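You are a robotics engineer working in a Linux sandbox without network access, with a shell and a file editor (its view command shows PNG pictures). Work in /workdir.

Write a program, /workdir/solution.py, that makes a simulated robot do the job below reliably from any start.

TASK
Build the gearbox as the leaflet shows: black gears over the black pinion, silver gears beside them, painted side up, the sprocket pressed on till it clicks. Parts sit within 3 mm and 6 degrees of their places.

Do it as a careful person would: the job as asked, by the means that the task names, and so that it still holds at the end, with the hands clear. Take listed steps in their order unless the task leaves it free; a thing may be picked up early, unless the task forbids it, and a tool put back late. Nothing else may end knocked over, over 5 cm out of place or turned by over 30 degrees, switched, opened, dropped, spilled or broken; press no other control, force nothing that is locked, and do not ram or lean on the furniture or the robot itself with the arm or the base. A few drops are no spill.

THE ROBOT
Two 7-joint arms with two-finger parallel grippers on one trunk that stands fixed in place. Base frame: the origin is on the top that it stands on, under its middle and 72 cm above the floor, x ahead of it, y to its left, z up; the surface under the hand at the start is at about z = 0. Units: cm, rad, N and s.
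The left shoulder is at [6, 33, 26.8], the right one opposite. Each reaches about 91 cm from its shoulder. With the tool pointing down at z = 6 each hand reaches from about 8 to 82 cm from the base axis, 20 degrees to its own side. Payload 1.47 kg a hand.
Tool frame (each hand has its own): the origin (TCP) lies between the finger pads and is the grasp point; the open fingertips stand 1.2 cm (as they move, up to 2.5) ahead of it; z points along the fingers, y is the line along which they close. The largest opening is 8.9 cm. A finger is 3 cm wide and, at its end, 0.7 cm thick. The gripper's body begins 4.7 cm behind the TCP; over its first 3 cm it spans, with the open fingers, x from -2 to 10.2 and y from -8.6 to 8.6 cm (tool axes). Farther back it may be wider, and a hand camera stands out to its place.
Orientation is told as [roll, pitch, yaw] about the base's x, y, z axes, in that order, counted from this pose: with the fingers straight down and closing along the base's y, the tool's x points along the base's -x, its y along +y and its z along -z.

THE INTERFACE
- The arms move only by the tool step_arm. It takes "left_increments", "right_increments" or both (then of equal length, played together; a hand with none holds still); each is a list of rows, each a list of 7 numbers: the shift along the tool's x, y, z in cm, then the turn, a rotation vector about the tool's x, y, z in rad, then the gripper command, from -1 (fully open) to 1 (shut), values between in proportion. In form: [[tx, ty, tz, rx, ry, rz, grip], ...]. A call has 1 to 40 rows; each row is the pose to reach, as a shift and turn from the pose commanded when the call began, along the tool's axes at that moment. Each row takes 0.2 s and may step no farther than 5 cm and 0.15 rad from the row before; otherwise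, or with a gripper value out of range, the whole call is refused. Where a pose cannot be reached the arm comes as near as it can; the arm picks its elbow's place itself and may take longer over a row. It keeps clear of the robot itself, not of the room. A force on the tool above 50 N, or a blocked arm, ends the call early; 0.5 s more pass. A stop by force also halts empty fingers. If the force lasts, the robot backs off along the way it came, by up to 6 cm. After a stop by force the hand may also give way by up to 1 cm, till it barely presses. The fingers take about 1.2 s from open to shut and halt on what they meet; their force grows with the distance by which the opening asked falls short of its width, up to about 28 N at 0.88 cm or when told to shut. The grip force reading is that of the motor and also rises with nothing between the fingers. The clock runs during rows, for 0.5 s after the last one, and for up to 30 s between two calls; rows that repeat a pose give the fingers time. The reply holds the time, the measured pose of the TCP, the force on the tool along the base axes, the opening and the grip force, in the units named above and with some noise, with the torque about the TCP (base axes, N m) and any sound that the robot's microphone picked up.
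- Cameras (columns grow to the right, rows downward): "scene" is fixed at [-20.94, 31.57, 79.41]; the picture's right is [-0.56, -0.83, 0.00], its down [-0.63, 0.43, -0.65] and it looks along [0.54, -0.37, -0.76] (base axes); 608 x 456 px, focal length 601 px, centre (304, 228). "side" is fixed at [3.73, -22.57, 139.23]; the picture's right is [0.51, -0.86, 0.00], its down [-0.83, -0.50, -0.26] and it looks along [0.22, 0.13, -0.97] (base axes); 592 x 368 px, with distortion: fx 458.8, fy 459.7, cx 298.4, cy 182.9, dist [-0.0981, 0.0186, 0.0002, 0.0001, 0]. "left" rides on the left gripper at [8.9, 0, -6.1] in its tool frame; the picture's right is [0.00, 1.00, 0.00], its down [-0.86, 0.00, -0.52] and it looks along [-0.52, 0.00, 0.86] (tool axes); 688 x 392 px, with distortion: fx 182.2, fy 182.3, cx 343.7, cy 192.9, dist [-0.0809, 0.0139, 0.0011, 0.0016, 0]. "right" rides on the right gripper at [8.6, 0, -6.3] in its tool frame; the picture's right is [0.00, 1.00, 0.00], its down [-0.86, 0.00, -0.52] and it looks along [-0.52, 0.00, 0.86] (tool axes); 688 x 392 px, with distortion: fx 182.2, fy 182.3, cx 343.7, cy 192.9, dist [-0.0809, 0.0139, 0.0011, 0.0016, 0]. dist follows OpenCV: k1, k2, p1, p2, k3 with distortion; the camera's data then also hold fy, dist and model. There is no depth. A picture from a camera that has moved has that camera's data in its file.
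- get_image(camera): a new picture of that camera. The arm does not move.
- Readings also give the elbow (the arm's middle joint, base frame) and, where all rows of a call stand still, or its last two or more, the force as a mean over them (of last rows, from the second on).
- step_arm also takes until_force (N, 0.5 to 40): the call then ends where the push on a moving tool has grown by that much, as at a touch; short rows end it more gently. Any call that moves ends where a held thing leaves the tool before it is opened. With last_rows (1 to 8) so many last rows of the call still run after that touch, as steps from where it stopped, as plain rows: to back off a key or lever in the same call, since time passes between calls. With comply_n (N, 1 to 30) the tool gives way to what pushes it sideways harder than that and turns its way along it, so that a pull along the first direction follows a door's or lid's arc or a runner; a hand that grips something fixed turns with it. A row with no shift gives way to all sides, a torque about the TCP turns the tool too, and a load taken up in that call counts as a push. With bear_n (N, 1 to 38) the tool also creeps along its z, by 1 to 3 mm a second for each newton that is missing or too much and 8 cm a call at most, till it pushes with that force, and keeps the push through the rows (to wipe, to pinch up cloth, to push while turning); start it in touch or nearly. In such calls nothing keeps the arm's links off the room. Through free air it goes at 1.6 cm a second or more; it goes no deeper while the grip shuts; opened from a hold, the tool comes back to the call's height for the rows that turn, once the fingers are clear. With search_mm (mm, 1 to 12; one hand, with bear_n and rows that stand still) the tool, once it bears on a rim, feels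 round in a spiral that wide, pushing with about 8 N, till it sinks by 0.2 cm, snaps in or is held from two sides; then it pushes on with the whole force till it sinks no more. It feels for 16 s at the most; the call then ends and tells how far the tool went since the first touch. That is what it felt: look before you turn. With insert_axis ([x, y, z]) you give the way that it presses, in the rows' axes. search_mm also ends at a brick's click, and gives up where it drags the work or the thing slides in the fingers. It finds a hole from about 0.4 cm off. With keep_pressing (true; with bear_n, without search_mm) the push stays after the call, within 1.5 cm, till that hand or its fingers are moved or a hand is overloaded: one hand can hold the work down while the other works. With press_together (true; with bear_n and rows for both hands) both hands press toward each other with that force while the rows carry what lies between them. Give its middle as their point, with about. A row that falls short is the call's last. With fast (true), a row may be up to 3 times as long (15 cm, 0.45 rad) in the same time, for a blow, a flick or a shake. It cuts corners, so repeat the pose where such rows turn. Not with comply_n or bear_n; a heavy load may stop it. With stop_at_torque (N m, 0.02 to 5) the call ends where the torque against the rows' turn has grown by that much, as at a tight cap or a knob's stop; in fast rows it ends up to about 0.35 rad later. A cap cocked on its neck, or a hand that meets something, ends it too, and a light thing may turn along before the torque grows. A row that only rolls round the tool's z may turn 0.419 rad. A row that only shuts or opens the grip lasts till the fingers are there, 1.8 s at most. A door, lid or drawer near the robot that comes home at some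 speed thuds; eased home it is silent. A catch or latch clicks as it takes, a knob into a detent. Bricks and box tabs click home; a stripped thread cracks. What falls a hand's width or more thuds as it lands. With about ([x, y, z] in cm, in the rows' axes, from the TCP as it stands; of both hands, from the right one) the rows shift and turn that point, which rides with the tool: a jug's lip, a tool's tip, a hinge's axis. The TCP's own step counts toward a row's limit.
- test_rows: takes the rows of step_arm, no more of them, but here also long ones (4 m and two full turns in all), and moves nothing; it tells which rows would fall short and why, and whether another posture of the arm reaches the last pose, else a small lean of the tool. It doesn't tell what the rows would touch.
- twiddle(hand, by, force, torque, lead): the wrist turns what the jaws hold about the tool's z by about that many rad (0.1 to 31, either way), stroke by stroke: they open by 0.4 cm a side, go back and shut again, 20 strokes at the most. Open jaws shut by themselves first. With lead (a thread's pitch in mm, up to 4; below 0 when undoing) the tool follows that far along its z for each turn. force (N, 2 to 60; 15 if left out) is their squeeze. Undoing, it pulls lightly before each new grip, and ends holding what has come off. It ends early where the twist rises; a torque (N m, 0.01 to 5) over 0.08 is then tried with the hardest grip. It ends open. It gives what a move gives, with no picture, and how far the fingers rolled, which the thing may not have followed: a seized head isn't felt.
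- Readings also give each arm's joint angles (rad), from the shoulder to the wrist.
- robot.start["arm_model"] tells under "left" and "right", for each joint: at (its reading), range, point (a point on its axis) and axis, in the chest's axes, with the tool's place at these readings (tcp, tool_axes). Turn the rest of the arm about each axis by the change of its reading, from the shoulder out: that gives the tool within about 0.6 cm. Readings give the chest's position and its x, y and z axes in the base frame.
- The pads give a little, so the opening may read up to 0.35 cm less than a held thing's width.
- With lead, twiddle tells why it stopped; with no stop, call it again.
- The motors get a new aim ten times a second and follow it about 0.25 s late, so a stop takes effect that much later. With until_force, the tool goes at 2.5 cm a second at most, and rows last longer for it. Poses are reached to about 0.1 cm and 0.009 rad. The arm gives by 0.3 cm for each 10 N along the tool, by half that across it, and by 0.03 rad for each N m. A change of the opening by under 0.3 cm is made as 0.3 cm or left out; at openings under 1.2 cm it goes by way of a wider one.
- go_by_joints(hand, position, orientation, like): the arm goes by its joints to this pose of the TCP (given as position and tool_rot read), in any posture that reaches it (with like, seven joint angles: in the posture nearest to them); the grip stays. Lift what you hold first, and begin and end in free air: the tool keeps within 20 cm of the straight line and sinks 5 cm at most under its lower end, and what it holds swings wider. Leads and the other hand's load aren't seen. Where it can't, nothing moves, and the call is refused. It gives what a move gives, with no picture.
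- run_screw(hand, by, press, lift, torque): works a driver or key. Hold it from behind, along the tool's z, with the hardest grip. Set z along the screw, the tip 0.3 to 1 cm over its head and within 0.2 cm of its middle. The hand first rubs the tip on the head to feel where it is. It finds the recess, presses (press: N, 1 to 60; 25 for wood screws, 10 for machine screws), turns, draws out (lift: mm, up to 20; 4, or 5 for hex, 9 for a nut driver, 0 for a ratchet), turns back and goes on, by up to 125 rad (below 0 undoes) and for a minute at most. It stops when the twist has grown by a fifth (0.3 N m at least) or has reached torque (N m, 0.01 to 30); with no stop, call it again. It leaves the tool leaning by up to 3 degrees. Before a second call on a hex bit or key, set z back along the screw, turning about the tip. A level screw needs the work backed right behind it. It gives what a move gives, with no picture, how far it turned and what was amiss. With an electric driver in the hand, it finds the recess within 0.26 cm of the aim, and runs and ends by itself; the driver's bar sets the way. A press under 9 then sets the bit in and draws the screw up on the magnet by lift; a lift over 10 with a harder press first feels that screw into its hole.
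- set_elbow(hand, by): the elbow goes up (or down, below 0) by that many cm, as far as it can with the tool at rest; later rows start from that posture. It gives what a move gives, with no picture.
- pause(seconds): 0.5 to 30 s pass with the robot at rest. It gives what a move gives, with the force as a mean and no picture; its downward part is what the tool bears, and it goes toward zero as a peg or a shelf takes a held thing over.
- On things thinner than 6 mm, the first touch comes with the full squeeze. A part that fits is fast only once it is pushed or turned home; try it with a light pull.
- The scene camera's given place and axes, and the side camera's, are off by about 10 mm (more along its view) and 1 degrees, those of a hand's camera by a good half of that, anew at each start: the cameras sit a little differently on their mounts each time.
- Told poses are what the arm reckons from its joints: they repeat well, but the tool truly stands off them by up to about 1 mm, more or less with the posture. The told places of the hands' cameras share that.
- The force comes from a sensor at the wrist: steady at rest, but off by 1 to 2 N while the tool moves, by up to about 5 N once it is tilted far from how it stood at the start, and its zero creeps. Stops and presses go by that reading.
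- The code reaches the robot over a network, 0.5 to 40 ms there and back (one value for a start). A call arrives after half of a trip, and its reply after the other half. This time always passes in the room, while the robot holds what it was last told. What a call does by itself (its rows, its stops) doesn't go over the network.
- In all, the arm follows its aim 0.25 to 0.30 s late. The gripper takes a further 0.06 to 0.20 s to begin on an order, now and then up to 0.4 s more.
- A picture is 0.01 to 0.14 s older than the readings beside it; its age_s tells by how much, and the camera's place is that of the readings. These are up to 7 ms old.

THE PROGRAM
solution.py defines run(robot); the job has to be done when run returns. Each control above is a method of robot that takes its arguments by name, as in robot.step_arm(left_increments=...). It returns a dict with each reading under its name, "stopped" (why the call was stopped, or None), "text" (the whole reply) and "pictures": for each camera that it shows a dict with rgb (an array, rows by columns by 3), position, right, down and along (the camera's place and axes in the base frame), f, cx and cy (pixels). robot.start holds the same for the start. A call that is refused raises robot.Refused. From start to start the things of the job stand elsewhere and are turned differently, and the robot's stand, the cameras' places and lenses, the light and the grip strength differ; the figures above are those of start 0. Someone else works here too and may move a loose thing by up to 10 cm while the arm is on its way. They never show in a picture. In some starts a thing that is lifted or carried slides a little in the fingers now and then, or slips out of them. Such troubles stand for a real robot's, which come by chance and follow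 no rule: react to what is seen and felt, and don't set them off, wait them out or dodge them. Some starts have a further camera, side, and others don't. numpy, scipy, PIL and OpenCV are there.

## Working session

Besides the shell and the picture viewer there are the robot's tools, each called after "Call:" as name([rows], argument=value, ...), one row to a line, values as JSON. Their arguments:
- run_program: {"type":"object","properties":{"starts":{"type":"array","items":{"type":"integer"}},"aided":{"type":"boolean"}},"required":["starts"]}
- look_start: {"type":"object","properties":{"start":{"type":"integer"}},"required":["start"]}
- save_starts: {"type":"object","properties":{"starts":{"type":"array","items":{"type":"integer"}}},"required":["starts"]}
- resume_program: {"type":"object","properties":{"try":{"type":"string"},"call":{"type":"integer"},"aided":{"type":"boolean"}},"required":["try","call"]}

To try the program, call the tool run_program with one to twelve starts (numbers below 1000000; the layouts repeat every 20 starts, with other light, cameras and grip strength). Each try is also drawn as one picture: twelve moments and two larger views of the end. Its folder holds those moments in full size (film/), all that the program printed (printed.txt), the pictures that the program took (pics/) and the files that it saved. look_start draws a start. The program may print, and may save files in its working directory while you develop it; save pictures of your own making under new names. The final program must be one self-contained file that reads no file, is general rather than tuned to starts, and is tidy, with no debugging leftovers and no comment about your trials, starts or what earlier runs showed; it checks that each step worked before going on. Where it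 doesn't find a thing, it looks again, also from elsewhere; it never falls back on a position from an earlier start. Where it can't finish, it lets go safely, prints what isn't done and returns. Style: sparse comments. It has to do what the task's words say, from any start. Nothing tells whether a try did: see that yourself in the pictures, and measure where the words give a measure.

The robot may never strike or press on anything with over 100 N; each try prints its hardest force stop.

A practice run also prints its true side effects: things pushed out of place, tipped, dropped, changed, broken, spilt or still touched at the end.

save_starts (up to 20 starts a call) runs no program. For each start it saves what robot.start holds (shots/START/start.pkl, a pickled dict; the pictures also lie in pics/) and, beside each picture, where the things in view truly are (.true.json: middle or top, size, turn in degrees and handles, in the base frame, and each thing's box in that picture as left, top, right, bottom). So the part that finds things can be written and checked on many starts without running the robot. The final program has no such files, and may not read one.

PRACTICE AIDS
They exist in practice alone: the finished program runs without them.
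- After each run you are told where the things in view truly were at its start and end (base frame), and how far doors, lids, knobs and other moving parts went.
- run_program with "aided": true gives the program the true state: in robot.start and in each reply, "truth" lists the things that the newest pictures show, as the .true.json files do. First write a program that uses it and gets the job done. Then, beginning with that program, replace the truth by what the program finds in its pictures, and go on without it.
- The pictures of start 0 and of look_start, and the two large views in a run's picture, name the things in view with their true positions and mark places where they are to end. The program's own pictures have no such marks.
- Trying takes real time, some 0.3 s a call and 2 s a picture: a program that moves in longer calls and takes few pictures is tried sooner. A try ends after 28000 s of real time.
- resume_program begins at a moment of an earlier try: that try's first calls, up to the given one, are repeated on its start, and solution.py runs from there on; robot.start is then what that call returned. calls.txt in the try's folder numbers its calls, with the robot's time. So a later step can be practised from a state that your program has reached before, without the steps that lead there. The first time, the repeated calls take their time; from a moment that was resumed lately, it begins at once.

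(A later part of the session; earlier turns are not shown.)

Call:
run_program(starts=[31,32,33,34,35,36,37,38,39])

```text
start 31: the program ran to its end; ended at 11 s after 27 calls; force stops 0; side effects: none; picture: runs/021_start31/film.png
truly, at the start (base frame, cm): pinion shaft middle [44.0, 10.0, 6.6], turned -90.0 degrees; plain shaft middle [44.0, 4.0, 7.3], turned -90.0 degrees; red ringed silver gear middle [19.6, 33.5, 1.7], turned 165.0 degrees; yellow ringed silver gear middle [33.5, 20.5, 2.2], turned -90.0 degrees; yellow ringed black gear middle [22.6, 18.2, 2.2], turned -81.0 degrees; blue ringed silver gear middle [36.0, 30.4, 2.2], turned 158.0 degrees; blue ringed black gear middle [28.2, -19.8, 2.2], turned -120.0 degrees; green ringed silver gear middle [36.3, -15.3, 2.2], turned -8.0 degrees; green ringed black gear middle [42.7, 26.0, 2.2], turned -90.0 degrees; bronze spacer middle [48.3, 15.0, 1.9], turned -140.0 degrees; dowel pin middle [24.0, -12.8, 3.0], turned -90.0 degrees; ball bearing middle [18.5, -22.4, 0.5], turned 67.0 degrees; bronze spacer middle [26.0, 29.3, 1.9], turned -32.0 degrees; dowel pin middle [24.0, -17.0, 3.0], turned -90.0 degrees; ball bearing middle [44.2, -7.7, 2.0], turned 109.0 degrees; shift drum middle [44.0, -2.5, 6.8], turned -90.0 degrees
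truly, at the end (base frame, cm): pinion shaft middle [44.0, 10.0, 6.6], turned -90.0 degrees; plain shaft middle [44.0, 4.0, 7.3], turned -90.0 degrees; red ringed silver gear middle [19.6, 33.5, 1.7], turned 165.0 degrees; yellow ringed silver gear middle [33.5, 20.5, 2.2], turned -90.0 degrees; yellow ringed black gear middle [22.6, 18.2, 2.2], turned -81.0 degrees; blue ringed silver gear middle [36.0, 30.4, 2.2], turned 158.0 degrees; blue ringed black gear middle [28.2, -19.8, 2.2], turned -120.0 degrees; green ringed silver gear middle [36.3, -15.3, 2.2], turned -8.0 degrees; green ringed black gear middle [42.7, 26.0, 2.2], turned -90.0 degrees; bronze spacer middle [48.3, 15.0, 1.9], turned -140.0 degrees; dowel pin middle [24.0, -12.8, 3.0], turned -90.0 degrees; ball bearing middle [18.5, -22.4, 0.5], turned 67.0 degrees; bronze spacer middle [26.0, 29.3, 1.9], turned -32.0 degrees; dowel pin middle [24.0, -17.0, 3.0], turned -90.0 degrees; ball bearing middle [44.2, -7.7, 2.0], turned 109.0 degrees; shift drum middle [44.0, -2.5, 6.8], turned -90.0 degrees
d)
right_position: [31.16, -18.48, 22.18]
right_tool_rot: [0.002, -0.002, -1.311]
right_contact_force: [0.3, -0.3, 0.1]
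right_wrist_torque: [0.05, 0.06, 0.0]
right_opening: 8.88
right_finger_force: 0.0
right_joint angles: [0.45, -0.632, 0.065, 2.616, 0.04, 1.157, -1.344]
right_elbow: [-5.91, -38.39, 53.51]
left joints allow a turn about the tool's z of: [6.283, 0.0]
right joints allow a turn about the tool's z of: [5.236, -2.967]
chest position: [0.01, 0.01, 26.8]
chest axes: [[1.0, 0.0, 0.0], [0.0, 1.0, 0.0], [0.0, 0.0, 1.0]]
time_s: 9.9
left_position: [38.25, 31.63, 22.3]
left_tool_rot: [0.003, 0.007, 1.156]
left_contact_force: [0.3, 0.1, 0.1]
left_wrist_torque: [-0.03, 0.03, 0.01]
left_opening: 8.88
left_finger_force: 0.0
left_joint angles: [-2.087, -2.018, 0.665, 2.337, 1.251, 2.524, 3.068]
left_elbow: [22.68, 10.09, 17.9]
left hand out of reach, approached as far as the arm can: row 1 (row 1: joint 2, 7 at its end (1 is at the shoulder); short by 3.8 cm and 0.0 rad)
right_position: [29.17, -21.87, 22.19]
right_tool_rot: [0.0, 0.002, -1.311]
right_contact_force: [-0.3, 0.1, 0.5]
right_wrist_torque: [-0.01, -0.04, 0.0]
right_opening: 8.88
right_finger_force: 0.0
right_joint angles: [0.429, -0.773, 0.014, 2.698, 0.012, 1.218, -1.396]
right_elbow: [-9.22, -39.89, 51.4]
left joints allow a turn about the tool's z of: [6.283, 0.0]
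right joints allow a turn about the tool's z of: [5.236, -2.967]
chest position: [0.01, 0.01, 26.8]
chest axes: [[1.0, 0.0, 0.0], [0.0, 1.0, 0.0], [0.0, 0.0, 1.0]]
time_s: 10.7
left_position: [38.66, 31.61, 22.36]
left_tool_rot: [0.003, 0.016, 1.147]
left_contact_force: [0.0, -0.2, 0.2]
left_wrist_torque: [0.01, 0.0, 0.0]
left_opening: 8.88
left_finger_force: 0.0
left_joint angles: [-2.108, -2.016, 0.661, 2.321, 1.264, 2.538, 3.06]
left_elbow: [23.21, 10.39, 17.89]
left hand out of reach, approached as far as the arm can: row 1 (row 1: joint 2, 7 at its end (1 is at the shoulder); short by 3.0 cm and 0.0 rad)
right_position: [25.42, -20.06, 22.2]
right_tool_rot: [0.0, -0.004, -1.311]
right_contact_force: [-0.1, 0.0, 0.2]
right_wrist_torque: [0.01, -0.01, 0.01]
right_opening: 8.88
right_finger_force: 0.1
right_joint angles: [0.482, -0.885, 0.089, 2.749, 0.068, 1.278, -1.312]
right_elbow: [-11.39, -41.6, 49.39]
left joints allow a turn about the tool's z of: [6.283, 0.0]
right joints allow a turn about the tool's z of: [4.887, -3.142]
chest position: [0.01, 0.01, 26.8]
chest axes: [[1.0, 0.0, 0.0], [0.0, 1.0, 0.0], [0.0, 0.0, 1.0]]

start 32: the program ran to its end; ended at 20 s after 27 calls; force stops 0; side effects: none; picture: runs/021_start32/film.png
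truly, at the start (base frame, cm): pinion shaft middle [44.0, -5.0, 6.6], turned -90.0 degrees; plain shaft middle [44.0, -11.0, 7.3], turned -90.0 degrees; red ringed silver gear middle [16.6, 18.5, 0.7], turned -173.0 degrees; yellow ringed silver gear middle [33.8, 9.1, 2.2], turned 79.0 degrees; yellow ringed black gear middle [26.6, 4.0, 2.2], turned -27.0 degrees; blue ringed silver gear middle [31.0, 16.9, 2.2], turned -51.0 degrees; blue ringed black gear middle [32.5, -35.6, 2.2], turned -90.0 degrees; green ringed silver gear middle [33.9, -29.6, 2.2], turned -33.0 degrees; green ringed black gear middle [46.2, 10.9, 2.2], turned 152.0 degrees; bronze spacer middle [47.8, -2.9, 1.9], turned -76.0 degrees; dowel pin middle [24.0, -27.8, 3.0], turned -90.0 degrees; ball bearing middle [49.9, -20.1, 2.0], turned -115.0 degrees; bronze spacer middle [50.1, 17.7, 1.9], turned 155.0 degrees; dowel pin middle [24.0, -32.0, 3.0], turned -90.0 degrees; ball bearing middle [26.8, -47.8, 2.0], turned -143.0 degrees; shift drum middle [44.0, -17.5, 6.8], turned -90.0 degrees
truly, at the end (base frame, cm): pinion shaft middle [44.0, -5.0, 6.6], turned -90.0 degrees; plain shaft middle [44.0, -11.0, 7.3], turned -90.0 degrees; red ringed silver gear middle [16.6, 18.5, 0.7], turned -173.0 degrees; yellow ringed silver gear middle [33.8, 9.1, 2.2], turned 79.0 degrees; yellow ringed black gear middle [26.6, 4.0, 2.2], turned -27.0 degrees; blue ringed silver gear middle [31.0, 16.9, 2.2], turned -51.0 degrees; blue ringed black gear middle [32.5, -35.6, 2.2], turned -90.0 degrees; green ringed silver gear middle [33.9, -29.6, 2.2], turned -33.0 degrees; green ringed black gear middle [46.2, 10.9, 2.2], turned 152.0 degrees; bronze spacer middle [47.8, -2.9, 1.9], turned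 -76.0 degrees; ball bearing middle [49.9, -20.1, 2.0], turned -115.0 degrees; bronze spacer middle [50.1, 17.7, 1.9], turned 155.0 degrees; dowel pin middle [24.0, -32.0, 3.0], turned -90.0 degrees; ball bearing middle [26.8, -47.8, 2.0], turned -143.0 degrees; shift drum middle [44.0, -17.5, 6.8], turned -90.0 degrees; bearing plate middle [42.5, -36.0, 2.8], turned -90.0 degrees

start 33: the program ran to its end; ended at 21 s after 27 calls; force stops 0; side effects: none; picture: runs/021_start33/film.png
truly, at the start (base frame, cm): pinion shaft middle [44.0, 5.0, 6.6], turned -90.0 degrees; plain shaft middle [44.0, -1.0, 7.3], turned -90.0 degrees; red ringed silver gear middle [18.7, 28.8, 1.5], turned 79.0 degrees; yellow ringed silver gear middle [28.4, 16.7, 2.2], turned -149.0 degrees; yellow ringed black gear middle [16.4, 13.9, 0.7], turned 16.0 degrees; blue ringed silver gear middle [31.6, 27.8, 2.2], turned 17.0 degrees; blue ringed black gear middle [32.5, -25.6, 2.2], turned -90.0 degrees; green ringed silver gear middle [33.4, -17.6, 2.2], turned -146.0 degrees; green ringed black gear middle [40.5, 21.9, 2.2], turned -93.0 degrees; bronze spacer middle [44.7, 15.4, 1.9], turned 123.0 degrees; dowel pin middle [24.0, -17.8, 3.0], turned -90.0 degrees; ball bearing middle [20.5, -28.3, 1.6], turned -23.0 degrees; bronze spacer middle [47.8, 27.1, 1.9], turned -100.0 degrees; dowel pin middle [24.0, -22.0, 3.0], turned -90.0 degrees; ball bearing middle [22.3, -35.3, 2.0], turned -36.0 degrees; shift drum middle [44.0, -7.5, 6.8], turned -90.0 degrees
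truly, at the end (base frame, cm): pinion shaft middle [44.0, 5.0, 6.6], turned -90.0 degrees; plain shaft middle [44.0, -1.0, 7.3], turned -90.0 degrees; red ringed silver gear middle [18.7, 28.8, 1.5], turned 79.0 degrees; yellow ringed silver gear middle [28.4, 16.7, 2.2], turned -149.0 degrees; yellow ringed black gear middle [16.4, 13.9, 0.7], turned 16.0 degrees; blue ringed silver gear middle [31.6, 27.8, 2.2], turned 17.0 degrees; blue ringed black gear middle [32.5, -25.6, 2.2], turned -90.0 degrees; green ringed silver gear middle [33.4, -17.6, 2.2], turned -146.0 degrees; green ringed black gear middle [40.5, 21.9, 2.2], turned -93.0 degrees; bronze spacer middle [44.7, 15.4, 1.9], turned 123.0 degrees; dowel pin middle [24.0, -17.8, 3.0], turned -90.0 degrees; ball bearing middle [20.5, -28.3, 1.6], turned -23.0 degrees; bronze spacer middle [47.8, 27.1, 1.9], turned -100.0 degrees; dowel pin middle [24.0, -22.0, 3.0], turned -90.0 degrees; ball bearing middle [22.3, -35.3, 2.0], turned -36.0 degrees; shift drum middle [44.0, -7.5, 6.8], turned -90.0 degrees

start 34: the program ran to its end; ended at 21 s after 27 calls; force stops 0; side effects: none; picture: runs/021_start34/film.png
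truly, at the start (base frame, cm): pinion shaft middle [44.0, 5.0, 6.6], turned -90.0 degrees; plain shaft middle [44.0, -1.0, 7.3], turned -90.0 degrees; red ringed silver gear middle [27.4, 27.3, 2.2], turned 114.0 degrees; yellow ringed silver gear middle [35.6, 16.3, 2.2], turned -7.0 degrees; yellow ringed black gear middle [18.4, 8.8, 0.7], turned -6.0 degrees; blue ringed silver gear middle [34.5, 24.5, 2.2], turned -90.0 degrees; blue ringed black gear middle [29.1, -25.0, 2.2], turned -88.0 degrees; green ringed silver gear middle [28.9, -17.9, 2.2], turned 62.0 degrees; green ringed black gear middle [42.7, 23.5, 2.2], turned -22.0 degrees; bronze spacer middle [53.0, -2.4, 1.1], turned -90.0 degrees; dowel pin middle [24.0, -17.8, 3.0], turned -90.0 degrees; ball bearing middle [20.3, -27.4, 1.4], turned 16.0 degrees; bronze spacer middle [42.0, 31.9, 1.9], turned 89.0 degrees; dowel pin middle [24.0, -22.0, 3.0], turned -90.0 degrees; ball bearing middle [39.8, -12.7, 2.0], turned -6.0 degrees; shift drum middle [44.0, -7.5, 6.8], turned -90.0 degrees
truly, at the end (base frame, cm): pinion shaft middle [44.0, 5.0, 6.6], turned -90.0 degrees; plain shaft middle [44.0, -1.0, 7.3], turned -90.0 degrees; red ringed silver gear middle [27.4, 27.3, 2.2], turned 114.0 degrees; yellow ringed silver gear middle [35.6, 16.3, 2.2], turned -7.0 degrees; yellow ringed black gear middle [18.4, 8.8, 0.7], turned -6.0 degrees; blue ringed silver gear middle [34.5, 24.5, 2.2], turned -90.0 degrees; blue ringed black gear middle [29.1, -25.0, 2.2], turned -88.0 degrees; green ringed silver gear middle [28.9, -17.9, 2.2], turned 62.0 degrees; green ringed black gear middle [42.7, 23.5, 2.2], turned -22.0 degrees; bronze spacer middle [53.0, -2.4, 1.1], turned -90.0 degrees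; dowel pin middle [24.0, -17.8, 3.0], turned -90.0 degrees; ball bearing middle [20.3, -27.4, 1.4], turned 16.0 degrees; bronze spacer middle [42.0, 31.9, 1.9], turned 89.0 degrees; dowel pin middle [24.0, -22.0, 3.0], turned -90.0 degrees; ball bearing middle [39.8, -12.7, 2.0], turned -6.0 degrees; shift drum middle [44.0, -7.5, 6.8], turned -90.0 degrees

start 35: the program ran to its end; ended at 21 s after 27 calls; force stops 0; side effects: none; picture: runs/021_start35/film.png
truly, at the start (base frame, cm): pinion shaft middle [44.0, -5.0, 6.6], turned -90.0 degrees; plain shaft middle [44.0, -11.0, 7.3], turned -90.0 degrees; red ringed silver gear middle [18.0, 22.8, 0.7], turned -56.0 degrees; yellow ringed silver gear middle [33.5, 5.5, 2.2], turned -90.0 degrees; yellow ringed black gear middle [14.8, -1.5, 0.7], turned 72.0 degrees; blue ringed silver gear middle [26.6, 7.5, 2.2], turned -115.0 degrees; blue ringed black gear middle [35.4, -34.1, 2.2], turned -32.0 degrees; green ringed silver gear middle [30.4, -27.7, 2.2], turned 95.0 degrees; green ringed black gear middle [42.7, 11.0, 2.2], turned -90.0 degrees; bronze spacer middle [52.8, -3.5, 1.1], turned 88.0 degrees; dowel pin middle [24.0, -27.8, 3.0], turned -90.0 degrees; ball bearing middle [50.1, -22.9, 2.0], turned -141.0 degrees; bronze spacer middle [15.1, 14.7, 0.4], turned -145.0 degrees; dowel pin middle [24.0, -32.0, 3.0], turned -90.0 degrees; ball bearing middle [21.0, -47.7, 1.5], turned -1.0 degrees; shift drum middle [44.0, -17.5, 6.8], turned -90.0 degrees
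truly, at the end (base frame, cm): pinion shaft middle [44.0, -5.0, 6.6], turned -90.0 degrees; plain shaft middle [44.0, -11.0, 7.3], turned -90.0 degrees; red ringed silver gear middle [18.0, 22.8, 0.7], turned -56.0 degrees; yellow ringed silver gear middle [33.5, 5.5, 2.2], turned -90.0 degrees; yellow ringed black gear middle [14.8, -1.5, 0.7], turned 72.0 degrees; blue ringed silver gear middle [26.6, 7.5, 2.2], turned -115.0 degrees; blue ringed black gear middle [35.4, -34.1, 2.2], turned -32.0 degrees; green ringed silver gear middle [30.4, -27.7, 2.2], turned 95.0 degrees; green ringed black gear middle [42.7, 11.0, 2.2], turned -90.0 degrees; bronze spacer middle [52.8, -3.5, 1.1], turned 88.0 degrees; dowel pin middle [24.0, -27.8, 3.0], turned -90.0 degrees; ball bearing middle [50.1, -22.9, 2.0], turned -141.0 degrees; bronze spacer middle [15.1, 14.7, 0.4], turned -145.0 degrees; dowel pin middle [24.0, -32.0, 3.0], turned -90.0 degrees; ball bearing middle [21.0, -47.7, 1.5], turned -1.0 degrees; shift drum middle [44.0, -17.5, 6.8], turned -90.0 degrees

start 36: the program ran to its end; ended at 21 s after 27 calls; force stops 0; side effects: none; picture: runs/021_start36/film.png
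truly, at the start (base frame, cm): pinion shaft middle [44.0, 5.0, 6.6], turned -90.0 degrees; plain shaft middle [44.0, -1.0, 7.3], turned -90.0 degrees; red ringed silver gear middle [25.0, 23.3, 2.2], turned 117.0 degrees; yellow ringed silver gear middle [33.5, 15.5, 2.2], turned -90.0 degrees; yellow ringed black gear middle [20.2, 14.6, 1.6], turned 161.0 degrees; blue ringed silver gear middle [34.2, 22.4, 2.2], turned 46.0 degrees; blue ringed black gear middle [36.7, -24.2, 2.2], turned -79.0 degrees; green ringed silver gear middle [29.2, -21.8, 2.2], turned -104.0 degrees; green ringed black gear middle [50.4, 19.3, 2.2], turned 121.0 degrees; bronze spacer middle [41.4, 24.4, 1.9], turned -111.0 degrees; dowel pin middle [24.0, -17.8, 3.0], turned -90.0 degrees; ball bearing middle [23.0, -29.4, 2.0], turned 112.0 degrees; bronze spacer middle [45.4, 10.4, 1.9], turned 54.0 degrees; dowel pin middle [24.0, -22.0, 3.0], turned -90.0 degrees; ball bearing middle [23.3, -40.5, 0.5], turned -149.0 degrees; shift drum middle [44.0, -7.5, 6.8], turned -90.0 degrees
truly, at the end (base frame, cm): pinion shaft middle [44.0, 5.0, 6.6], turned -90.0 degrees; plain shaft middle [44.0, -1.0, 7.3], turned -90.0 degrees; red ringed silver gear middle [25.0, 23.3, 2.2], turned 117.0 degrees; yellow ringed silver gear middle [33.5, 15.5, 2.2], turned -90.0 degrees; yellow ringed black gear middle [20.2, 14.6, 1.6], turned 161.0 degrees; blue ringed silver gear middle [34.2, 22.4, 2.2], turned 46.0 degrees; blue ringed black gear middle [36.7, -24.2, 2.2], turned -79.0 degrees; green ringed silver gear middle [29.2, -21.8, 2.2], turned -104.0 degrees; green ringed black gear middle [50.4, 19.3, 2.2], turned 121.0 degrees; bronze spacer middle [41.4, 24.4, 1.9], turned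 -111.0 degrees; dowel pin middle [24.0, -17.8, 3.0], turned -90.0 degrees; ball bearing middle [23.0, -29.4, 2.0], turned 112.0 degrees; bronze spacer middle [45.4, 10.4, 1.9], turned 54.0 degrees; dowel pin middle [24.0, -22.0, 3.0], turned -90.0 degrees; ball bearing middle [23.3, -40.5, 0.5], turned -149.0 degrees; shift drum middle [44.0, -7.5, 6.8], turned -90.0 degrees

start 37: the program ran to its end; ended at 21 s after 27 calls; force stops 0; side effects: none; picture: runs/021_start37/film.png
truly, at the start (base frame, cm): pinion shaft middle [44.0, 5.0, 6.6], turned -90.0 degrees; plain shaft middle [44.0, -1.0, 7.3], turned -90.0 degrees; red ringed silver gear middle [24.9, 24.9, 2.2], turned -95.0 degrees; yellow ringed silver gear middle [27.4, 15.7, 2.2], turned -126.0 degrees; yellow ringed black gear middle [15.0, 10.4, 0.7], turned 13.0 degrees; blue ringed silver gear middle [36.4, 24.2, 2.2], turned 10.0 degrees; blue ringed black gear middle [32.5, -25.6, 2.2], turned -90.0 degrees; green ringed silver gear middle [28.3, -19.3, 2.2], turned 167.0 degrees; green ringed black gear middle [42.7, 21.0, 2.2], turned -90.0 degrees; bronze spacer middle [48.0, 7.7, 1.9], turned 10.0 degrees; dowel pin middle [24.0, -17.8, 3.0], turned -90.0 degrees; ball bearing middle [49.3, -27.1, 2.0], turned 64.0 degrees; bronze spacer middle [18.5, 21.4, 0.4], turned -11.0 degrees; dowel pin middle [24.0, -22.0, 3.0], turned -90.0 degrees; ball bearing middle [39.4, -12.8, 2.0], turned 36.0 degrees; shift drum middle [44.0, -7.5, 6.8], turned -90.0 degrees
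truly, at the end (base frame, cm): pinion shaft middle [44.0, 5.0, 6.6], turned -90.0 degrees; plain shaft middle [44.0, -1.0, 7.3], turned -90.0 degrees; red ringed silver gear middle [24.9, 24.9, 2.2], turned -95.0 degrees; yellow ringed silver gear middle [27.4, 15.7, 2.2], turned -126.0 degrees; yellow ringed black gear middle [15.0, 10.4, 0.7], turned 13.0 degrees; blue ringed silver gear middle [36.4, 24.2, 2.2], turned 10.0 degrees; blue ringed black gear middle [32.5, -25.6, 2.2], turned -90.0 degrees; green ringed silver gear middle [28.3, -19.3, 2.2], turned 167.0 degrees; green ringed black gear middle [42.7, 21.0, 2.2], turned -90.0 degrees; bronze spacer middle [48.0, 7.7, 1.9], turned 10.0 degrees; dowel pin middle [24.0, -17.8, 3.0], turned -90.0 degrees; ball bearing middle [49.3, -27.1, 2.0], turned 64.0 degrees; bronze spacer middle [18.5, 21.4, 0.4], turned -11.0 degrees; dowel pin middle [24.0, -22.0, 3.0], turned -90.0 degrees; ball bearing middle [39.4, -12.8, 2.0], turned 36.0 degrees; shift drum middle [44.0, -7.5, 6.8], turned -90.0 degrees

start 38: the program ran to its end; ended at 21 s after 27 calls; force stops 0; side effects: none; picture: runs/021_start38/film.png
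truly, at the start (base frame, cm): pinion shaft middle [44.0, 15.0, 6.6], turned -90.0 degrees; plain shaft middle [44.0, 9.0, 7.3], turned -90.0 degrees; red ringed silver gear middle [17.3, 37.9, 0.7], turned 80.0 degrees; yellow ringed silver gear middle [33.5, 25.5, 2.2], turned -90.0 degrees; yellow ringed black gear middle [18.3, 16.6, 0.7], turned 72.0 degrees; blue ringed silver gear middle [32.7, 37.2, 2.2], turned -104.0 degrees; blue ringed black gear middle [35.2, -19.4, 2.2], turned -175.0 degrees; green ringed silver gear middle [36.4, -10.1, 2.2], turned 162.0 degrees; green ringed black gear middle [43.9, 27.4, 2.2], turned -99.0 degrees; bronze spacer middle [50.5, 10.7, 1.9], turned 108.0 degrees; dowel pin middle [24.0, -7.8, 3.0], turned -90.0 degrees; ball bearing middle [26.9, -16.7, 2.0], turned 142.0 degrees; bronze spacer middle [38.2, 3.9, 1.9], turned 6.0 degrees; dowel pin middle [24.0, -12.0, 3.0], turned -90.0 degrees; ball bearing middle [28.8, -8.6, 2.0], turned 114.0 degrees; shift drum middle [44.0, 2.5, 6.8], turned -90.0 degrees
truly, at the end (base frame, cm): pinion shaft middle [44.0, 15.0, 6.6], turned -90.0 degrees; plain shaft middle [44.0, 9.0, 7.3], turned -90.0 degrees; red ringed silver gear middle [17.3, 37.9, 0.7], turned 80.0 degrees; yellow ringed silver gear middle [33.5, 25.5, 2.2], turned -90.0 degrees; yellow ringed black gear middle [18.3, 16.6, 0.7], turned 72.0 degrees; blue ringed silver gear middle [32.7, 37.2, 2.2], turned -104.0 degrees; blue ringed black gear middle [35.2, -19.4, 2.2], turned -175.0 degrees; green ringed silver gear middle [36.4, -10.1, 2.2], turned 162.0 degrees; green ringed black gear middle [43.9, 27.4, 2.2], turned -99.0 degrees; bronze spacer middle [50.5, 10.7, 1.9], turned 108.0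 degrees; dowel pin middle [24.0, -7.8, 3.0], turned -90.0 degrees; ball bearing middle [26.9, -16.7, 2.0], turned 142.0 degrees; bronze spacer middle [38.2, 3.9, 1.9], turned 6.0 degrees; dowel pin middle [24.0, -12.0, 3.0], turned -90.0 degrees; ball bearing middle [28.8, -8.6, 2.0], turned 114.0 degrees; shift drum middle [44.0, 2.5, 6.8], turned -90.0 degrees

start 39: the program ran to its end; ended at 21 s after 27 calls; force stops 0; side effects: none; picture: runs/021_start39/film.png
truly, at the start (base frame, cm): pinion shaft middle [44.0, 0.0, 6.6], turned -90.0 degrees; plain shaft middle [44.0, -6.0, 7.3], turned -90.0 degrees; red ringed silver gear middle [15.5, 25.7, 0.7], turned -74.0 degrees; yellow ringed silver gear middle [27.1, 9.6, 2.2], turned 100.0 degrees; yellow ringed black gear middle [14.8, 11.6, 0.7], turned -76.0 degrees; blue ringed silver gear middle [26.8, 16.0, 2.2], turned 86.0 degrees; blue ringed black gear middle [35.2, -31.9, 2.2], turned 70.0 degrees; green ringed silver gear middle [30.2, -25.2, 2.2], turned 72.0 degrees; green ringed black gear middle [44.0, 20.3, 2.2], turned 101.0 degrees; bronze spacer middle [47.1, 8.3, 1.9], turned -100.0 degrees; dowel pin middle [24.0, -22.8, 3.0], turned -90.0 degrees; ball bearing middle [21.9, -31.2, 2.0], turned 59.0 degrees; bronze spacer middle [51.2, -3.7, 1.9], turned 114.0 degrees; dowel pin middle [24.0, -27.0, 3.0], turned -90.0 degrees; ball bearing middle [23.8, -39.9, 2.0], turned -36.0 degrees; shift drum middle [44.0, -12.5, 6.8], turned -90.0 degrees
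truly, at the end (base frame, cm): pinion shaft middle [44.0, 0.0, 6.6], turned -90.0 degrees; plain shaft middle [44.0, -6.0, 7.3], turned -90.0 degrees; red ringed silver gear middle [15.5, 25.7, 0.7], turned -74.0 degrees; yellow ringed silver gear middle [27.1, 9.6, 2.2], turned 100.0 degrees; yellow ringed black gear middle [14.8, 11.6, 0.7], turned -76.0 degrees; blue ringed silver gear middle [26.8, 16.0, 2.2], turned 86.0 degrees; blue ringed black gear middle [35.2, -31.9, 2.2], turned 70.0 degrees; green ringed silver gear middle [30.2, -25.2, 2.2], turned 72.0 degrees; green ringed black gear middle [44.0, 20.3, 2.2], turned 101.0 degrees; bronze spacer middle [47.1, 8.3, 1.9], turned -100.0 degrees; dowel pin middle [24.0, -22.8, 3.0], turned -90.0 degrees; ball bearing middle [21.9, -31.2, 2.0], turned 59.0 degrees; bronze spacer middle [51.2, -3.7, 1.9], turned 114.0 degrees; dowel pin middle [24.0, -27.0, 3.0], turned -90.0 degrees; ball bearing middle [23.8, -39.9, 2.0], turned -36.0 degrees; shift drum middle [44.0, -12.5, 6.8], turned -90.0 degrees
```

```bash
cd /workdir && python3 -c "
import pickle,glob,numpy as np
np.set_printoptions(suppress=True,linewidth=200,precision=2)
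for n in range(20,40):
    s,L=pickle.load(open(glob.glob(f'runs/0*_start{n}/log.pkl')[0],'rb'))
    print(n,*[f'{np.array(s[h+\"_position\"]).round(0)} {s[h+\"_tool_rot\"][2]:.1f} {np.array(s[h+\"_joint angles\"])}' for h in ('left','right')])
    if n in (24,27,25):
        for t,c,p,r,T in L[:12:2]: print('      ',np.array(r['left_position']),np.array(r['left_joint angles']),np.array(r['left_elbow']))
"; head -30 runs/020_start24/printed.txt | grep reach
```

```text
20 [46. 23. 32.] -0.0 [ 1.21 -0.35 -0.82  2.01 -0.26  1.38 -2.68] [ 42. -20.  28.] 0.0 [ 1.4  -0.55 -0.85  2.2  -0.42  1.35 -2.42]
21 [48. 30. 27.] 0.0 [ 1.33 -0.43 -1.09  2.09 -0.4   1.28 -2.75] [ 36. -15.  32.] -0.0 [ 1.08 -0.49 -0.43  2.2  -0.2   1.4  -2.41]
22 [34. 19. 34.] -0.0 [ 1.09 -0.62 -0.44  2.21 -0.25  1.51 -2.4 ] [38. -8. 30.] -0.0 [ 0.78 -0.25 -0.12  2.09 -0.03  1.3  -2.46]
23 [44. 30. 26.] 0.0 [ 1.28 -0.65 -0.97  2.23 -0.54  1.35 -2.59] [ 44. -14.  29.] 0.0 [ 1.45 -0.28 -0.88  2.04 -0.23  1.29 -2.48]
24 [38. 37. 35.] 0.0 [-0.94 -0.67  0.55  2.16  0.33  1.57  2.65] [49. -2. 27.] 0.0 [ 0.25  0.2   0.41  1.68 -0.08  1.27 -2.46]
       [40.98 39.33 22.16] [-2.08 -1.76  0.89  2.29  1.24  2.2   3.06] [23.91  9.31 24.5 ]
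       [27.4  33.54 22.16] [-1.79 -1.93  0.67  2.63  0.9   2.3   2.96] [15.4  5.5 20.4]
       [29.27 29.18 22.25] [-1.79 -2.02  0.63  2.56  0.97  2.44  3.06] [15.29  6.2  17.89]
       [27.77 28.81 22.33] [-1.75 -2.02  0.61  2.58  0.92  2.44  3.06] [14.01  5.69 17.99]
       [27.93 28.66 22.43] [-1.75 -2.02  0.61  2.58  0.92  2.44  3.07] [14.01  5.69 17.99]
       [27.87 28.79 22.53] [-1.77 -2.02  0.6   2.57  0.92  2.45  3.06] [14.51  5.9  17.89]
25 [43. 17. 27.] 0.0 [ 0.68 -0.25 -0.25  2.17 -0.07  1.21 -2.68] [ 34. -19.  35.] 0.0 [ 1.07 -0.61 -0.43  2.19 -0.24  1.52 -2.41]
       [42.02 40.04 18.01] [ 0.21 -0.31 -0.39  2.48 -0.14  0.95 -1.65] [ 2.19 35.9  56.19]
       [30.01 28.02 17.99] [ 0.31 -0.8  -0.1   2.83 -0.08  1.1  -1.3 ] [-10.41  38.69  51.01]
       [42.04 16.   17.97] [ 0.42 -0.18  0.02  2.38  0.01  0.94 -1.14] [ 5.9  32.9  56.61]
       [25.99  3.96 18.05] [ 0.64 -0.36  0.32  2.53  0.14  0.96 -0.71] [ 0.4  35.09 56.  ]
       [40.   -7.94 18.01] [ 0.59  0.26  0.32  1.87 -0.09  1.02 -0.63] [15.41 24.8  53.8 ]
       [36.03 -3.97 18.07] [ 0.67  0.07  0.22  2.1  -0.02  0.97  0.9 ] [10.88 27.59 55.72]
26 [46.  8. 27.] 0.0 [ 0.47 -0.03  0.09  1.95  0.    1.22 -2.58] [ 32. -22.  37.] 0.0 [ 1.03 -0.73 -0.4   2.19 -0.26  1.64 -2.43]
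27 [40. 37. 31.] 0.0 [-0.69 -0.54  0.44  2.25  0.22  1.4   2.8 ] [46.  2. 34.] 0.0 [ 0.59  0.2   0.14  1.48 -0.03  1.46 -2.41]
       [41.17 39.16 22.18] [-1.89 -1.52  1.    2.31  1.13  1.94  3.06] [19.3   6.69 30.99]
       [25.29 34.29 22.1 ] [-1.53 -1.77  0.69  2.71  0.8   2.08  3.  ] [ 8.09  3.4  25.1 ]
       [25.29 34.29 22.11] [-1.53 -1.77  0.69  2.71  0.8   2.08  3.  ] [ 8.09  3.4  25.1 ]
       [25.29 34.31 22.1 ] [-1.53 -1.77  0.69  2.71  0.8   2.08  3.  ] [ 8.09  3.4  25.1 ]
       [25.29 34.29 22.11] [-1.53 -1.77  0.69  2.71  0.8   2.08  3.  ] [ 8.1   3.4  24.99]
       [25.29 34.29 22.11] [-1.53 -1.77  0.69  2.71  0.8   2.08  3.  ] [ 8.1  3.4 25.1]
28 [43. 33. 27.] 0.0 [ 1.29 -0.81 -0.97  2.25 -0.65  1.46 -2.56] [38. -8. 36.] 0.0 [ 0.77 -0.24 -0.1   1.92 -0.02  1.46 -2.47]
29 [45. 11. 27.] 0.0 [ 0.47 -0.11  0.04  2.03  0.    1.22 -2.63] [ 40. -23.  33.] 0.0 [ 1.35 -0.65 -0.76  2.11 -0.43  1.53 -2.42]
30 [38.  7. 36.] -0.0 [ 0.7  -0.22 -0.03  1.88 -0.    1.48 -2.47] [ 40. -24.  28.] 0.0 [ 1.32 -0.7  -0.81  2.29 -0.49  1.4  -2.41]
31 [41. 42. 33.] 0.0 [-0.68 -0.42  0.35  2.14  0.14  1.4   2.76] [46. -5. 35.] 0.0 [ 0.43  0.04  0.19  1.65 -0.01  1.46 -2.52]
32 [45. 11. 28.] 0.0 [ 0.57 -0.12 -0.07  2.01 -0.01  1.25 -2.63] [ 34. -19.  34.] -0.0 [ 1.07 -0.61 -0.43  2.2  -0.24  1.51 -2.42]
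33 [45. 28. 28.] -0.0 [ 1.28 -0.57 -0.94  2.17 -0.46  1.36 -2.61] [ 37. -12.  35.] 0.0 [ 1.06 -0.36 -0.37  2.03 -0.13  1.45 -2.42]
34 [39. 25. 30.] 0.0 [ 1.4  -0.81 -0.82  2.25 -0.56  1.52 -2.34] [49. -7. 26.] 0.0 [ 0.21  0.07  0.34  1.85 -0.03  1.22 -2.58]
35 [44. 13. 27.] 0.0 [ 0.78 -0.15 -0.28  2.08 -0.04  1.21 -2.62] [ 37. -27.  32.] 0.0 [ 1.26 -0.82 -0.71  2.23 -0.5   1.58 -2.43]
36 [39. 25. 34.] 0.0 [ 1.44 -0.8  -0.79  2.14 -0.53  1.62 -2.34] [38. -8. 36.] 0.0 [ 0.78 -0.24 -0.1   1.92 -0.02  1.46 -2.47]
37 [34. 19. 35.] 0.0 [ 1.09 -0.64 -0.44  2.2  -0.26  1.53 -2.4 ] [ 38. -11.  30.] -0.0 [ 0.83 -0.31 -0.18  2.13 -0.06  1.31 -2.47]
38 [38. 26. 29.] 0.0 [ 1.36 -0.87 -0.81  2.3  -0.59  1.54 -2.34] [38. -9. 31.] -0.0 [ 0.85 -0.28 -0.18  2.09 -0.05  1.33 -2.46]
39 [44. 14. 26.] 0.0 [ 0.7  -0.17 -0.22  2.12 -0.04  1.19 -2.65] [ 42. -19.  31.] -0.0 [ 1.44 -0.5  -0.85  2.09 -0.38  1.41 -2.42]
left hand out of reach, approached as far as the arm can: row 10 (row 10: the arm would meet the other arm; short by 1.4 cm and 0.122 rad)
right hand out of reach, approached as far as the arm can: row 10 (row 10: the arm would meet the other arm; short by 0.3 cm and 0.035 rad)
```

```bash
mkdir -p /workdir/src && cd /workdir && cat > src/a_head.py <<'EOF'
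"""Builds the gearbox: survey with both hand cameras, then fetch, measure, seat and check each part."""
import cv2
import numpy as np
from scipy import ndimage
from scipy.optimize import least_squares
from scipy.spatial.transform import Rotation

HANDS = ("left", "right")
UP = np.array([0.0, 0.0, 1.0])
TOOL_DOWN = np.diag([-1.0, 1.0, -1.0])


class Trouble(Exception):
    """A step did not work."""


def turn(vector):
    return Rotation.from_rotvec(vector).as_matrix()


def turn_vector(matrix):
    return Rotation.from_matrix(matrix).as_rotvec()


def unit(v):
    return v / np.maximum(np.linalg.norm(v, axis=-1, keepdims=True), 1e-9)


def wrap(angle):
    return (angle + np.pi) % (2 * np.pi) - np.pi


def heading(angle):
    return np.stack([np.cos(angle), np.sin(angle), 0 * angle], -1)


def finger_reach(opening):
    """How far the fingertips stand ahead of the TCP."""
    return np.sqrt(5.5 ** 2 - (opening / 2 - 0.9) ** 2) - 3.0

EOF
cat > src/b_view.py <<'EOF'

# ---------------------------------------------------------------- pictures

class View:
    """A picture of a hand camera, with the pose of camera and tool."""

    def __init__(self, picture, mount, opening):
        self.rgb = picture["rgb"]
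        self.focal = np.array([picture["f"], picture.get("fy", picture["f"])])
        self.centre = np.array([picture["cx"], picture["cy"]])
        self.dist = np.array(picture.get("dist", np.zeros(5)), float)
        self.opening = opening
        origin, axes = camera_pose(picture)
        self.tool_axes = axes @ mount.told_axes.T
        self.tcp = origin - self.tool_axes @ mount.told_origin
        self.set_mount(mount)

    def set_mount(self, mount):
        self.origin = self.tcp + self.tool_axes @ mount.origin
        self.axes = self.tool_axes @ mount.axes
        self.free = np.ones(self.rgb.shape[:2], np.uint8)
        for side in (-1, 1):
            inner, tip = self.opening / 2 - 0.05, finger_reach(self.opening) + 0.1
            corners = [(x * w, side * y, z) for x in (-1, 1) for w, y, z in (
                (1.1, inner, tip), (1.1, inner + 0.8, tip), (1.6, inner, -1.5), (1.6, inner + 1.5, 0.3),
                (1.9, inner + 2.6, -1.8), (2.2, inner + 4.0, -4.7), (1.6, inner, -4.7))]
            outline = self.project(self.tcp + np.array(corners) @ self.tool_axes.T)
            cv2.fillConvexPoly(self.free, cv2.convexHull(np.int32(outline)), 0)
        self.free[int(0.8 * len(self.free)):] = 0

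    def project(self, points):
        q = (points - self.origin) @ self.axes
        depth = np.maximum(q[..., 2], 1e-3)
        x, y = q[..., 0] / depth, q[..., 1] / depth
        k1, k2, p1, p2 = self.dist[:4]
        r2 = np.minimum(x * x + y * y, 9.0)
        gain = 1 + r2 * (k1 + k2 * r2)
        u = x * gain + 2 * p1 * x * y + p2 * (r2 + 2 * x * x)
        v = y * gain + 2 * p2 * x * y + p1 * (r2 + 2 * y * y)
        return np.clip(np.stack([u, v], -1) * self.focal + self.centre, -3000, 3000)

    def sights(self, pixels):
        """Unit rays in the camera's own axes."""
        matrix = np.array([[self.focal[0], 0, self.centre[0]], [0, self.focal[1], self.centre[1]], [0, 0, 1]])
        flat = cv2.undistortPointsIter(np.float64(pixels).reshape(-1, 1, 2), matrix, self.dist, None, None,
                                       (3, 30, 1e-6)).reshape(-1, 2)
        return unit(np.c_[flat, np.ones(len(flat))])

    def sample(self, image, points):
        """Values of image where the points (rows x columns x 3) appear, and which of them can be seen."""
        at = np.float32(self.project(points))
        seen = cv2.remap(self.free, at, None, cv2.INTER_NEAREST) > 0
        return cv2.remap(image, at, None, cv2.INTER_LINEAR, borderMode=cv2.BORDER_REPLICATE), seen


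def camera_pose(picture):
    u, _, v = np.linalg.svd(np.array([picture["right"], picture["down"], picture["along"]], float).T)
    return np.array(picture["position"], float), u @ v


class Mount:
    """Where a camera sits on its tool: as told, and as calibrated."""

    def __init__(self, picture, tcp, tool_axes):
        origin, axes = camera_pose(picture)
        self.told_origin, self.told_axes = tool_axes.T @ (origin - tcp), tool_axes.T @ axes
        self.adjust(np.zeros(6))

    def adjust(self, change):
        self.origin, self.axes = self.told_origin + change[:3], turn(change[3:6]) @ self.told_axes


def plan_grid(low, high, per_cm, z=0.0):
    """Points of a level plane; rows run along x, columns along y."""
    x, y = np.meshgrid(np.arange(low[0], high[0], 1 / per_cm), np.arange(low[1], high[1], 1 / per_cm), indexing="ij")
    return np.stack([x, y, np.full_like(x, z)], -1)


def match_features(views):
    """Pairs of rays to the same spot of the table, as (view, view, ray, ray) arrays."""
    sift, found = cv2.SIFT_create(1500, contrastThreshold=0.008), []
    for view in views:
        grid = plan_grid(view.tcp[:2] - 24, view.tcp[:2] + 24, 10, 0.7)
        grey, seen = view.sample(cv2.cvtColor(view.rgb, cv2.COLOR_RGB2GRAY), grid)
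        keys, descriptors = sift.detectAndCompute(grey, cv2.erode(np.uint8(seen), np.ones((9, 9))))
        spots = grid[0, 0] + np.array([(k.pt[1] - 0.25, k.pt[0] - 0.25, 0) for k in keys]) / 10
        found.append((spots, descriptors, unit((spots - view.origin) @ view.axes)))
    pairs = []
    for i, (spots_a, descriptors_a, rays_a) in enumerate(found):
        for j, (spots_b, descriptors_b, rays_b) in enumerate(found[:i]):
            near = np.uint8(np.linalg.norm(spots_a[:, None] - spots_b, axis=2) < 5)
            for best in cv2.BFMatcher().knnMatch(descriptors_a, descriptors_b, k=2, mask=near):
                if len(best) == 2 and best[0].distance < 0.7 * best[1].distance:
                    pairs.append((i, j, rays_a[best[0].queryIdx], rays_b[best[0].trainIdx]))
    if len(pairs) < 60:
        raise Trouble("too little is seen to calibrate a hand camera")
    return [np.array(column) for column in zip(*pairs)]


def calibrate(mount, views):
    """Corrects the mount so that the views agree and the table lies at z = 0; returns the board's height."""
    first, second, rays_a, rays_b = match_features(views)
    tcps, tools = np.array([v.tcp for v in views]), np.array([v.tool_axes for v in views])

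    def geometry(change):
        mount.adjust(change)
        origins, axes = tcps + tools @ mount.origin, tools @ mount.axes
        a, b = np.einsum("nij,nj->ni", axes[first], rays_a), np.einsum("nij,nj->ni", axes[second], rays_b)
        base = origins[second] - origins[first]
        across_a, across_b, normal = np.cross(base, a), np.cross(base, b), np.cross(a, b)
        miss = views[0].focal[0] * (across_a * b).sum(1) / np.sqrt((across_a ** 2 + across_b ** 2).sum(1))
        height = origins[first, 2] + a[:, 2] * (across_b * normal).sum(1) / ((normal ** 2).sum(1) + 1e-9)
        return miss, height

    change = np.zeros(6)
    for scale in (4, 1.5, 0.5):
        change = least_squares(lambda c: np.r_[geometry(c)[0], 0.3 * c[:3]], change, loss="cauchy", f_scale=scale,
                               x_scale=[1, 1, 1, .03, .03, .03]).x
    miss, height = geometry(change)
    levels = np.arange(-3, 5, 0.05)
    votes = np.exp(-0.5 * ((height[abs(miss) < 1, None] - levels) / 0.15) ** 2).sum(0)
    peaks = levels[(votes == ndimage.maximum_filter1d(votes, 21)) & (votes > 0.2 * votes.max())]
    table = (abs(miss) < 1) & (abs(height - peaks[0]) < 0.4)

    def errors(c):
        miss, height = geometry(c)
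        return np.r_[miss, 4 * height[table]]

    change[2] += peaks[0]
    change = least_squares(errors, change, loss="cauchy", f_scale=0.5, x_scale=[1, 1, 1, .03, .03, .03]).x
    miss, height = geometry(change)
    for view in views:
        view.set_mount(mount)
    return height[(abs(miss) < 1) & (height > 0.8) & (height < 2.2)]

EOF
cat > dev.py <<'EOF'
import sys,glob,pickle,time,importlib,numpy as np,cv2,os
np.set_printoptions(suppress=True,linewidth=220,precision=2)
def build(out='sol.py'):
    s=''.join(open(f).read() for f in sorted(glob.glob('/workdir/src/*.py')))
    open('/workdir/'+out,'w').write(s.rstrip('\n')+'\n')
build()
import sol
from sol import *
from geo import grid
GOOD=[n for n in range(20,40) if n not in (24,27,31)]
def truth(n):
    import json
    o={}
    for f in glob.glob(f'/workdir/shots/{n%20}/pics/*.true.json'):
        for t in json.load(open(f))['things']: o[(t['name'],tuple(t['centre']))]=t
    return list(o.values())
def load(n,cache=True):
    s,L=pickle.load(open(glob.glob(f'/workdir/runs/0[12][019]_start{n}/log.pkl')[0],'rb'))
    V={};M={}
    f=f'/workdir/tmp/mount{n}.pkl'
    for h in HANDS:
        M[h]=Mount(s['pictures'][h],np.array(s[h+'_position']),Rotation.from_euler('xyz',s[h+'_tool_rot']).as_matrix()@TOOL_DOWN)
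        V[h]=[View(p,M[h],r[h+'_opening']) for t,c,p,r,T in L if c==h]
    if cache and os.path.exists(f):
        c=pickle.load(open(f,'rb'))
        for h in HANDS:
            M[h].origin,M[h].axes=c[h]
            for v in V[h]: v.set_mount(M[h])
    else:
        for h in HANDS:
            t=time.time();b=calibrate(M[h],V[h])
            print(n,h,M[h].origin-M[h].told_origin,np.degrees(turn_vector(M[h].axes@M[h].told_axes.T)),len(b),np.median(b).round(3),round(time.time()-t,1))
        pickle.dump({h:(M[h].origin,M[h].axes) for h in HANDS},open(f,'wb'))
    return V,M
EOF
python3 -c "
from dev import *
for n in GOOD: load(n,False)"
```

```text
20 left [0.18 0.06 0.02] [ 0.13 -0.69  0.47] 227 1.494 1.7
20 right [-0.07  0.09 -0.88] [0.03 0.09 0.95] 226 1.475 1.2
21 left [-0.25 -0.3   1.12] [-0.31 -0.24  0.37] 251 1.483 2.1
21 right [ 0.24 -0.75 -0.62] [ 0.26  0.01 -0.39] 443 1.5 2.4
22 left [ 0.93 -0.41 -0.41] [-0.39 -0.13  0.02] 233 1.506 2.7
22 right [-0.06  0.22 -0.47] [-0.35 -0.27  0.08] 471 1.537 2.5
23 left [-0.16  0.73 -0.84] [-0.02  0.6  -0.26] 220 1.483 2.8
23 right [-0.53  0.24  0.77] [ 0.31  0.39 -0.33] 327 1.54 2.6
25 left [0.15 0.1  0.14] [-0.18  0.29  0.16] 166 1.526 2.8
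25 right [-0.34  0.09  0.69] [-0.15  0.12 -0.04] 139 1.596 1.3
26 left [-0.37  0.44  1.  ] [-0.   -0.09  0.27] 225 1.484 2.7
26 right [ 0.59  0.32 -0.35] [-0.12  0.07 -0.1 ] 272 1.577 2.7
28 left [-0.17  0.46  0.48] [-0.28  0.22  0.03] 331 1.508 2.3
28 right [-0.27  0.07  0.61] [ 0.16 -0.34 -0.16] 296 1.531 2.8
29 left [ 0.38  0.22 -0.39] [-0.11 -0.75  0.58] 281 1.478 1.8
29 right [ 0.01 -0.46 -0.42] [-0.27  0.21  0.41] 459 1.517 2.8
30 left [ 0.56  0.42 -0.45] [ 0.44  0.   -0.03] 301 1.481 2.1
30 right [ 0.34  0.23 -0.24] [ 0.05 -0.13  0.34] 196 1.558 3.0
32 left [-0.75 -0.29  1.6 ] [-0.03 -0.02 -0.13] 261 1.472 2.7
32 right [-0.21 -0.04 -0.29] [ 1.11 -0.13  0.15] 205 1.528 3.1
33 left [-0.37  0.59  0.39] [ 0.36 -0.39  0.25] 162 1.515 2.0
33 right [ 0.52 -0.09 -7.07] [ 0.31 -0.18  0.08] 2 1.573 1.5
34 left [-0.07 -0.02  0.31] [-0.34 -0.31 -0.5 ] 136 1.496 2.8
34 right [ 0.55  0.95 -0.89] [ 0.07 -0.04  0.88] 394 1.512 1.7
35 left [ 0.67  0.23 -0.9 ] [-0.15  0.21  0.47] 320 1.465 2.8
35 right [-0.35  0.39  6.49] [-0.56  0.15 -0.22] 0 nan 2.3
36 left [ 0.19 -0.25 -0.48] [ 0.2   0.94 -0.53] 332 1.487 2.8
36 right [ 0.67 -0.19 -1.42] [ 0.74  0.19 -0.02] 342 1.535 1.4
37 left [0.21 0.16 0.98] [-0.04 -0.02 -0.29] 207 1.484 2.7
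37 right [-0.28  0.35  0.62] [ 0.   -0.49  0.4 ] 327 1.519 3.0
38 left [-0.59 -0.05  0.14] [-0.16  0.19 -0.25] 204 1.5 1.3
38 right [-0.26 -0.34  0.08] [-0.04  0.92 -0.01] 361 1.542 1.9
39 left [ 0.29  0.31 -0.49] [-0.04  0.05 -0.25] 280 1.487 1.7
39 right [ 0.25 -0.35 -0.8 ] [ 0.09  0.23 -0.31] 309 1.552 1.9
numpy/_core/fromnumeric.py:3860: RuntimeWarning: Mean of empty slice.
  return _methods._mean(a, axis=axis, dtype=dtype,
numpy/_core/_methods.py:144: RuntimeWarning: invalid value encountered in scalar divide
  ret = ret.dtype.type(ret / rcount)
```

```bash
cd /workdir && sed -i 's/np.r_\[geometry(c)\[0\], 0.3 \* c\[:3\]\], change/geometry(c * [1, 1, 0, 1, 1, 1])[0], change/' src/b_view.py && cat > tmp/mos.py <<'EOF'
from dev import *
ims=[]
for n in GOOD:
    V,M=load(n,False)
    g=plan_grid((6,-56),(60,52),7,2.3)
    S=[]
    for h in HANDS:
        for v in V[h]:
            im,ok=v.sample(v.rgb,g);im=im.astype(np.float32)
            d=unit(g-v.origin)
            ok&=d[...,2]<-0.62
            im[~ok]=np.nan;S.append(im)
    import warnings;warnings.simplefilter('ignore')
    m=np.nan_to_num(np.nanmedian(S,0)).astype(np.uint8)[::-1,::-1,::-1].copy()
    cv2.putText(m,str(n),(5,20),0,0.7,(255,255,255),2)
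    ims.append(m)
cv2.imwrite('tmp/m0.png',grid(ims[:6],2));cv2.imwrite('tmp/m1.png',grid(ims[6:12],2));cv2.imwrite('tmp/m2.png',grid(ims[12:],2))
EOF
cp tmp/mos.py mos.py; python3 mos.py | awk '{print $1,$2,$(NF-2),$(NF-1)}' | tr '\n' ';'
```

```text
Traceback (most recent call last):
  File "/workdir/mos.py", line 4, in <module>
    V,M=load(n,False)
        ~~~~^^^^^^^^^
  File "/workdir/dev.py", line 31, in load
    t=time.time();b=calibrate(M[h],V[h])
                    ~~~~~~~~~^^^^^^^^^^^
  File "/workdir/sol.py", line 163, in calibrate
    table = (abs(miss) < 1) & (abs(height - peaks[0]) < 0.4)
                                            ~~~~~^^^
IndexError: index 0 is out of bounds for axis 0 with size 0
```

```bash
cd /workdir && python3 - <<'EOF'
s=open('src/b_view.py').read()
i=s.index("    change = np.zeros(6)\n    for scale");j=s.index("    miss, height = geometry(change)\n    levels")
s=s[:i]+"""    change, sizes = np.zeros(6), [1, 1, 1, 0.03, 0.03, 0.03]
    for scale in (4, 1.5, 0.5):
        change = least_squares(lambda c: np.r_[geometry(c * [1, 1, 0, 1, 1, 1])[0], c[2]], change,
                               loss="cauchy", f_scale=scale, x_scale=sizes).x
"""+s[j:]
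s=s.replace("x_scale=[1, 1, 1, .03, .03, .03]","x_scale=sizes")
open('src/b_view.py','w').write(s)
EOF
python3 mos.py | awk '{print $1,$2,$(NF-2),$(NF-1)}' | tr '\n' ';'
```

```text
20 left 227 1.494;20 right 226 1.475;21 left 251 1.483;21 right 443 1.5;22 left 233 1.505;22 right 471 1.538;23 left 220 1.483;23 right 327 1.54;25 left 166 1.527;25 right 139 1.597;26 left 225 1.484;26 right 272 1.577;28 left 331 1.509;28 right 296 1.532;29 left 281 1.478;29 right 459 1.517;30 left 301 1.481;30 right 196 1.558;32 left 261 1.471;32 right 205 1.528;33 left 162 1.516;33 right 241 1.584;34 left 136 1.496;34 right 394 1.512;35 left 320 1.465;35 right 204 1.572;36 left 332 1.487;36 right 341 1.535;37 left 207 1.484;37 right 327 1.519;38 left 204 1.5;38 right 361 1.541;39 left 280 1.487;39 right 309 1.552;
```

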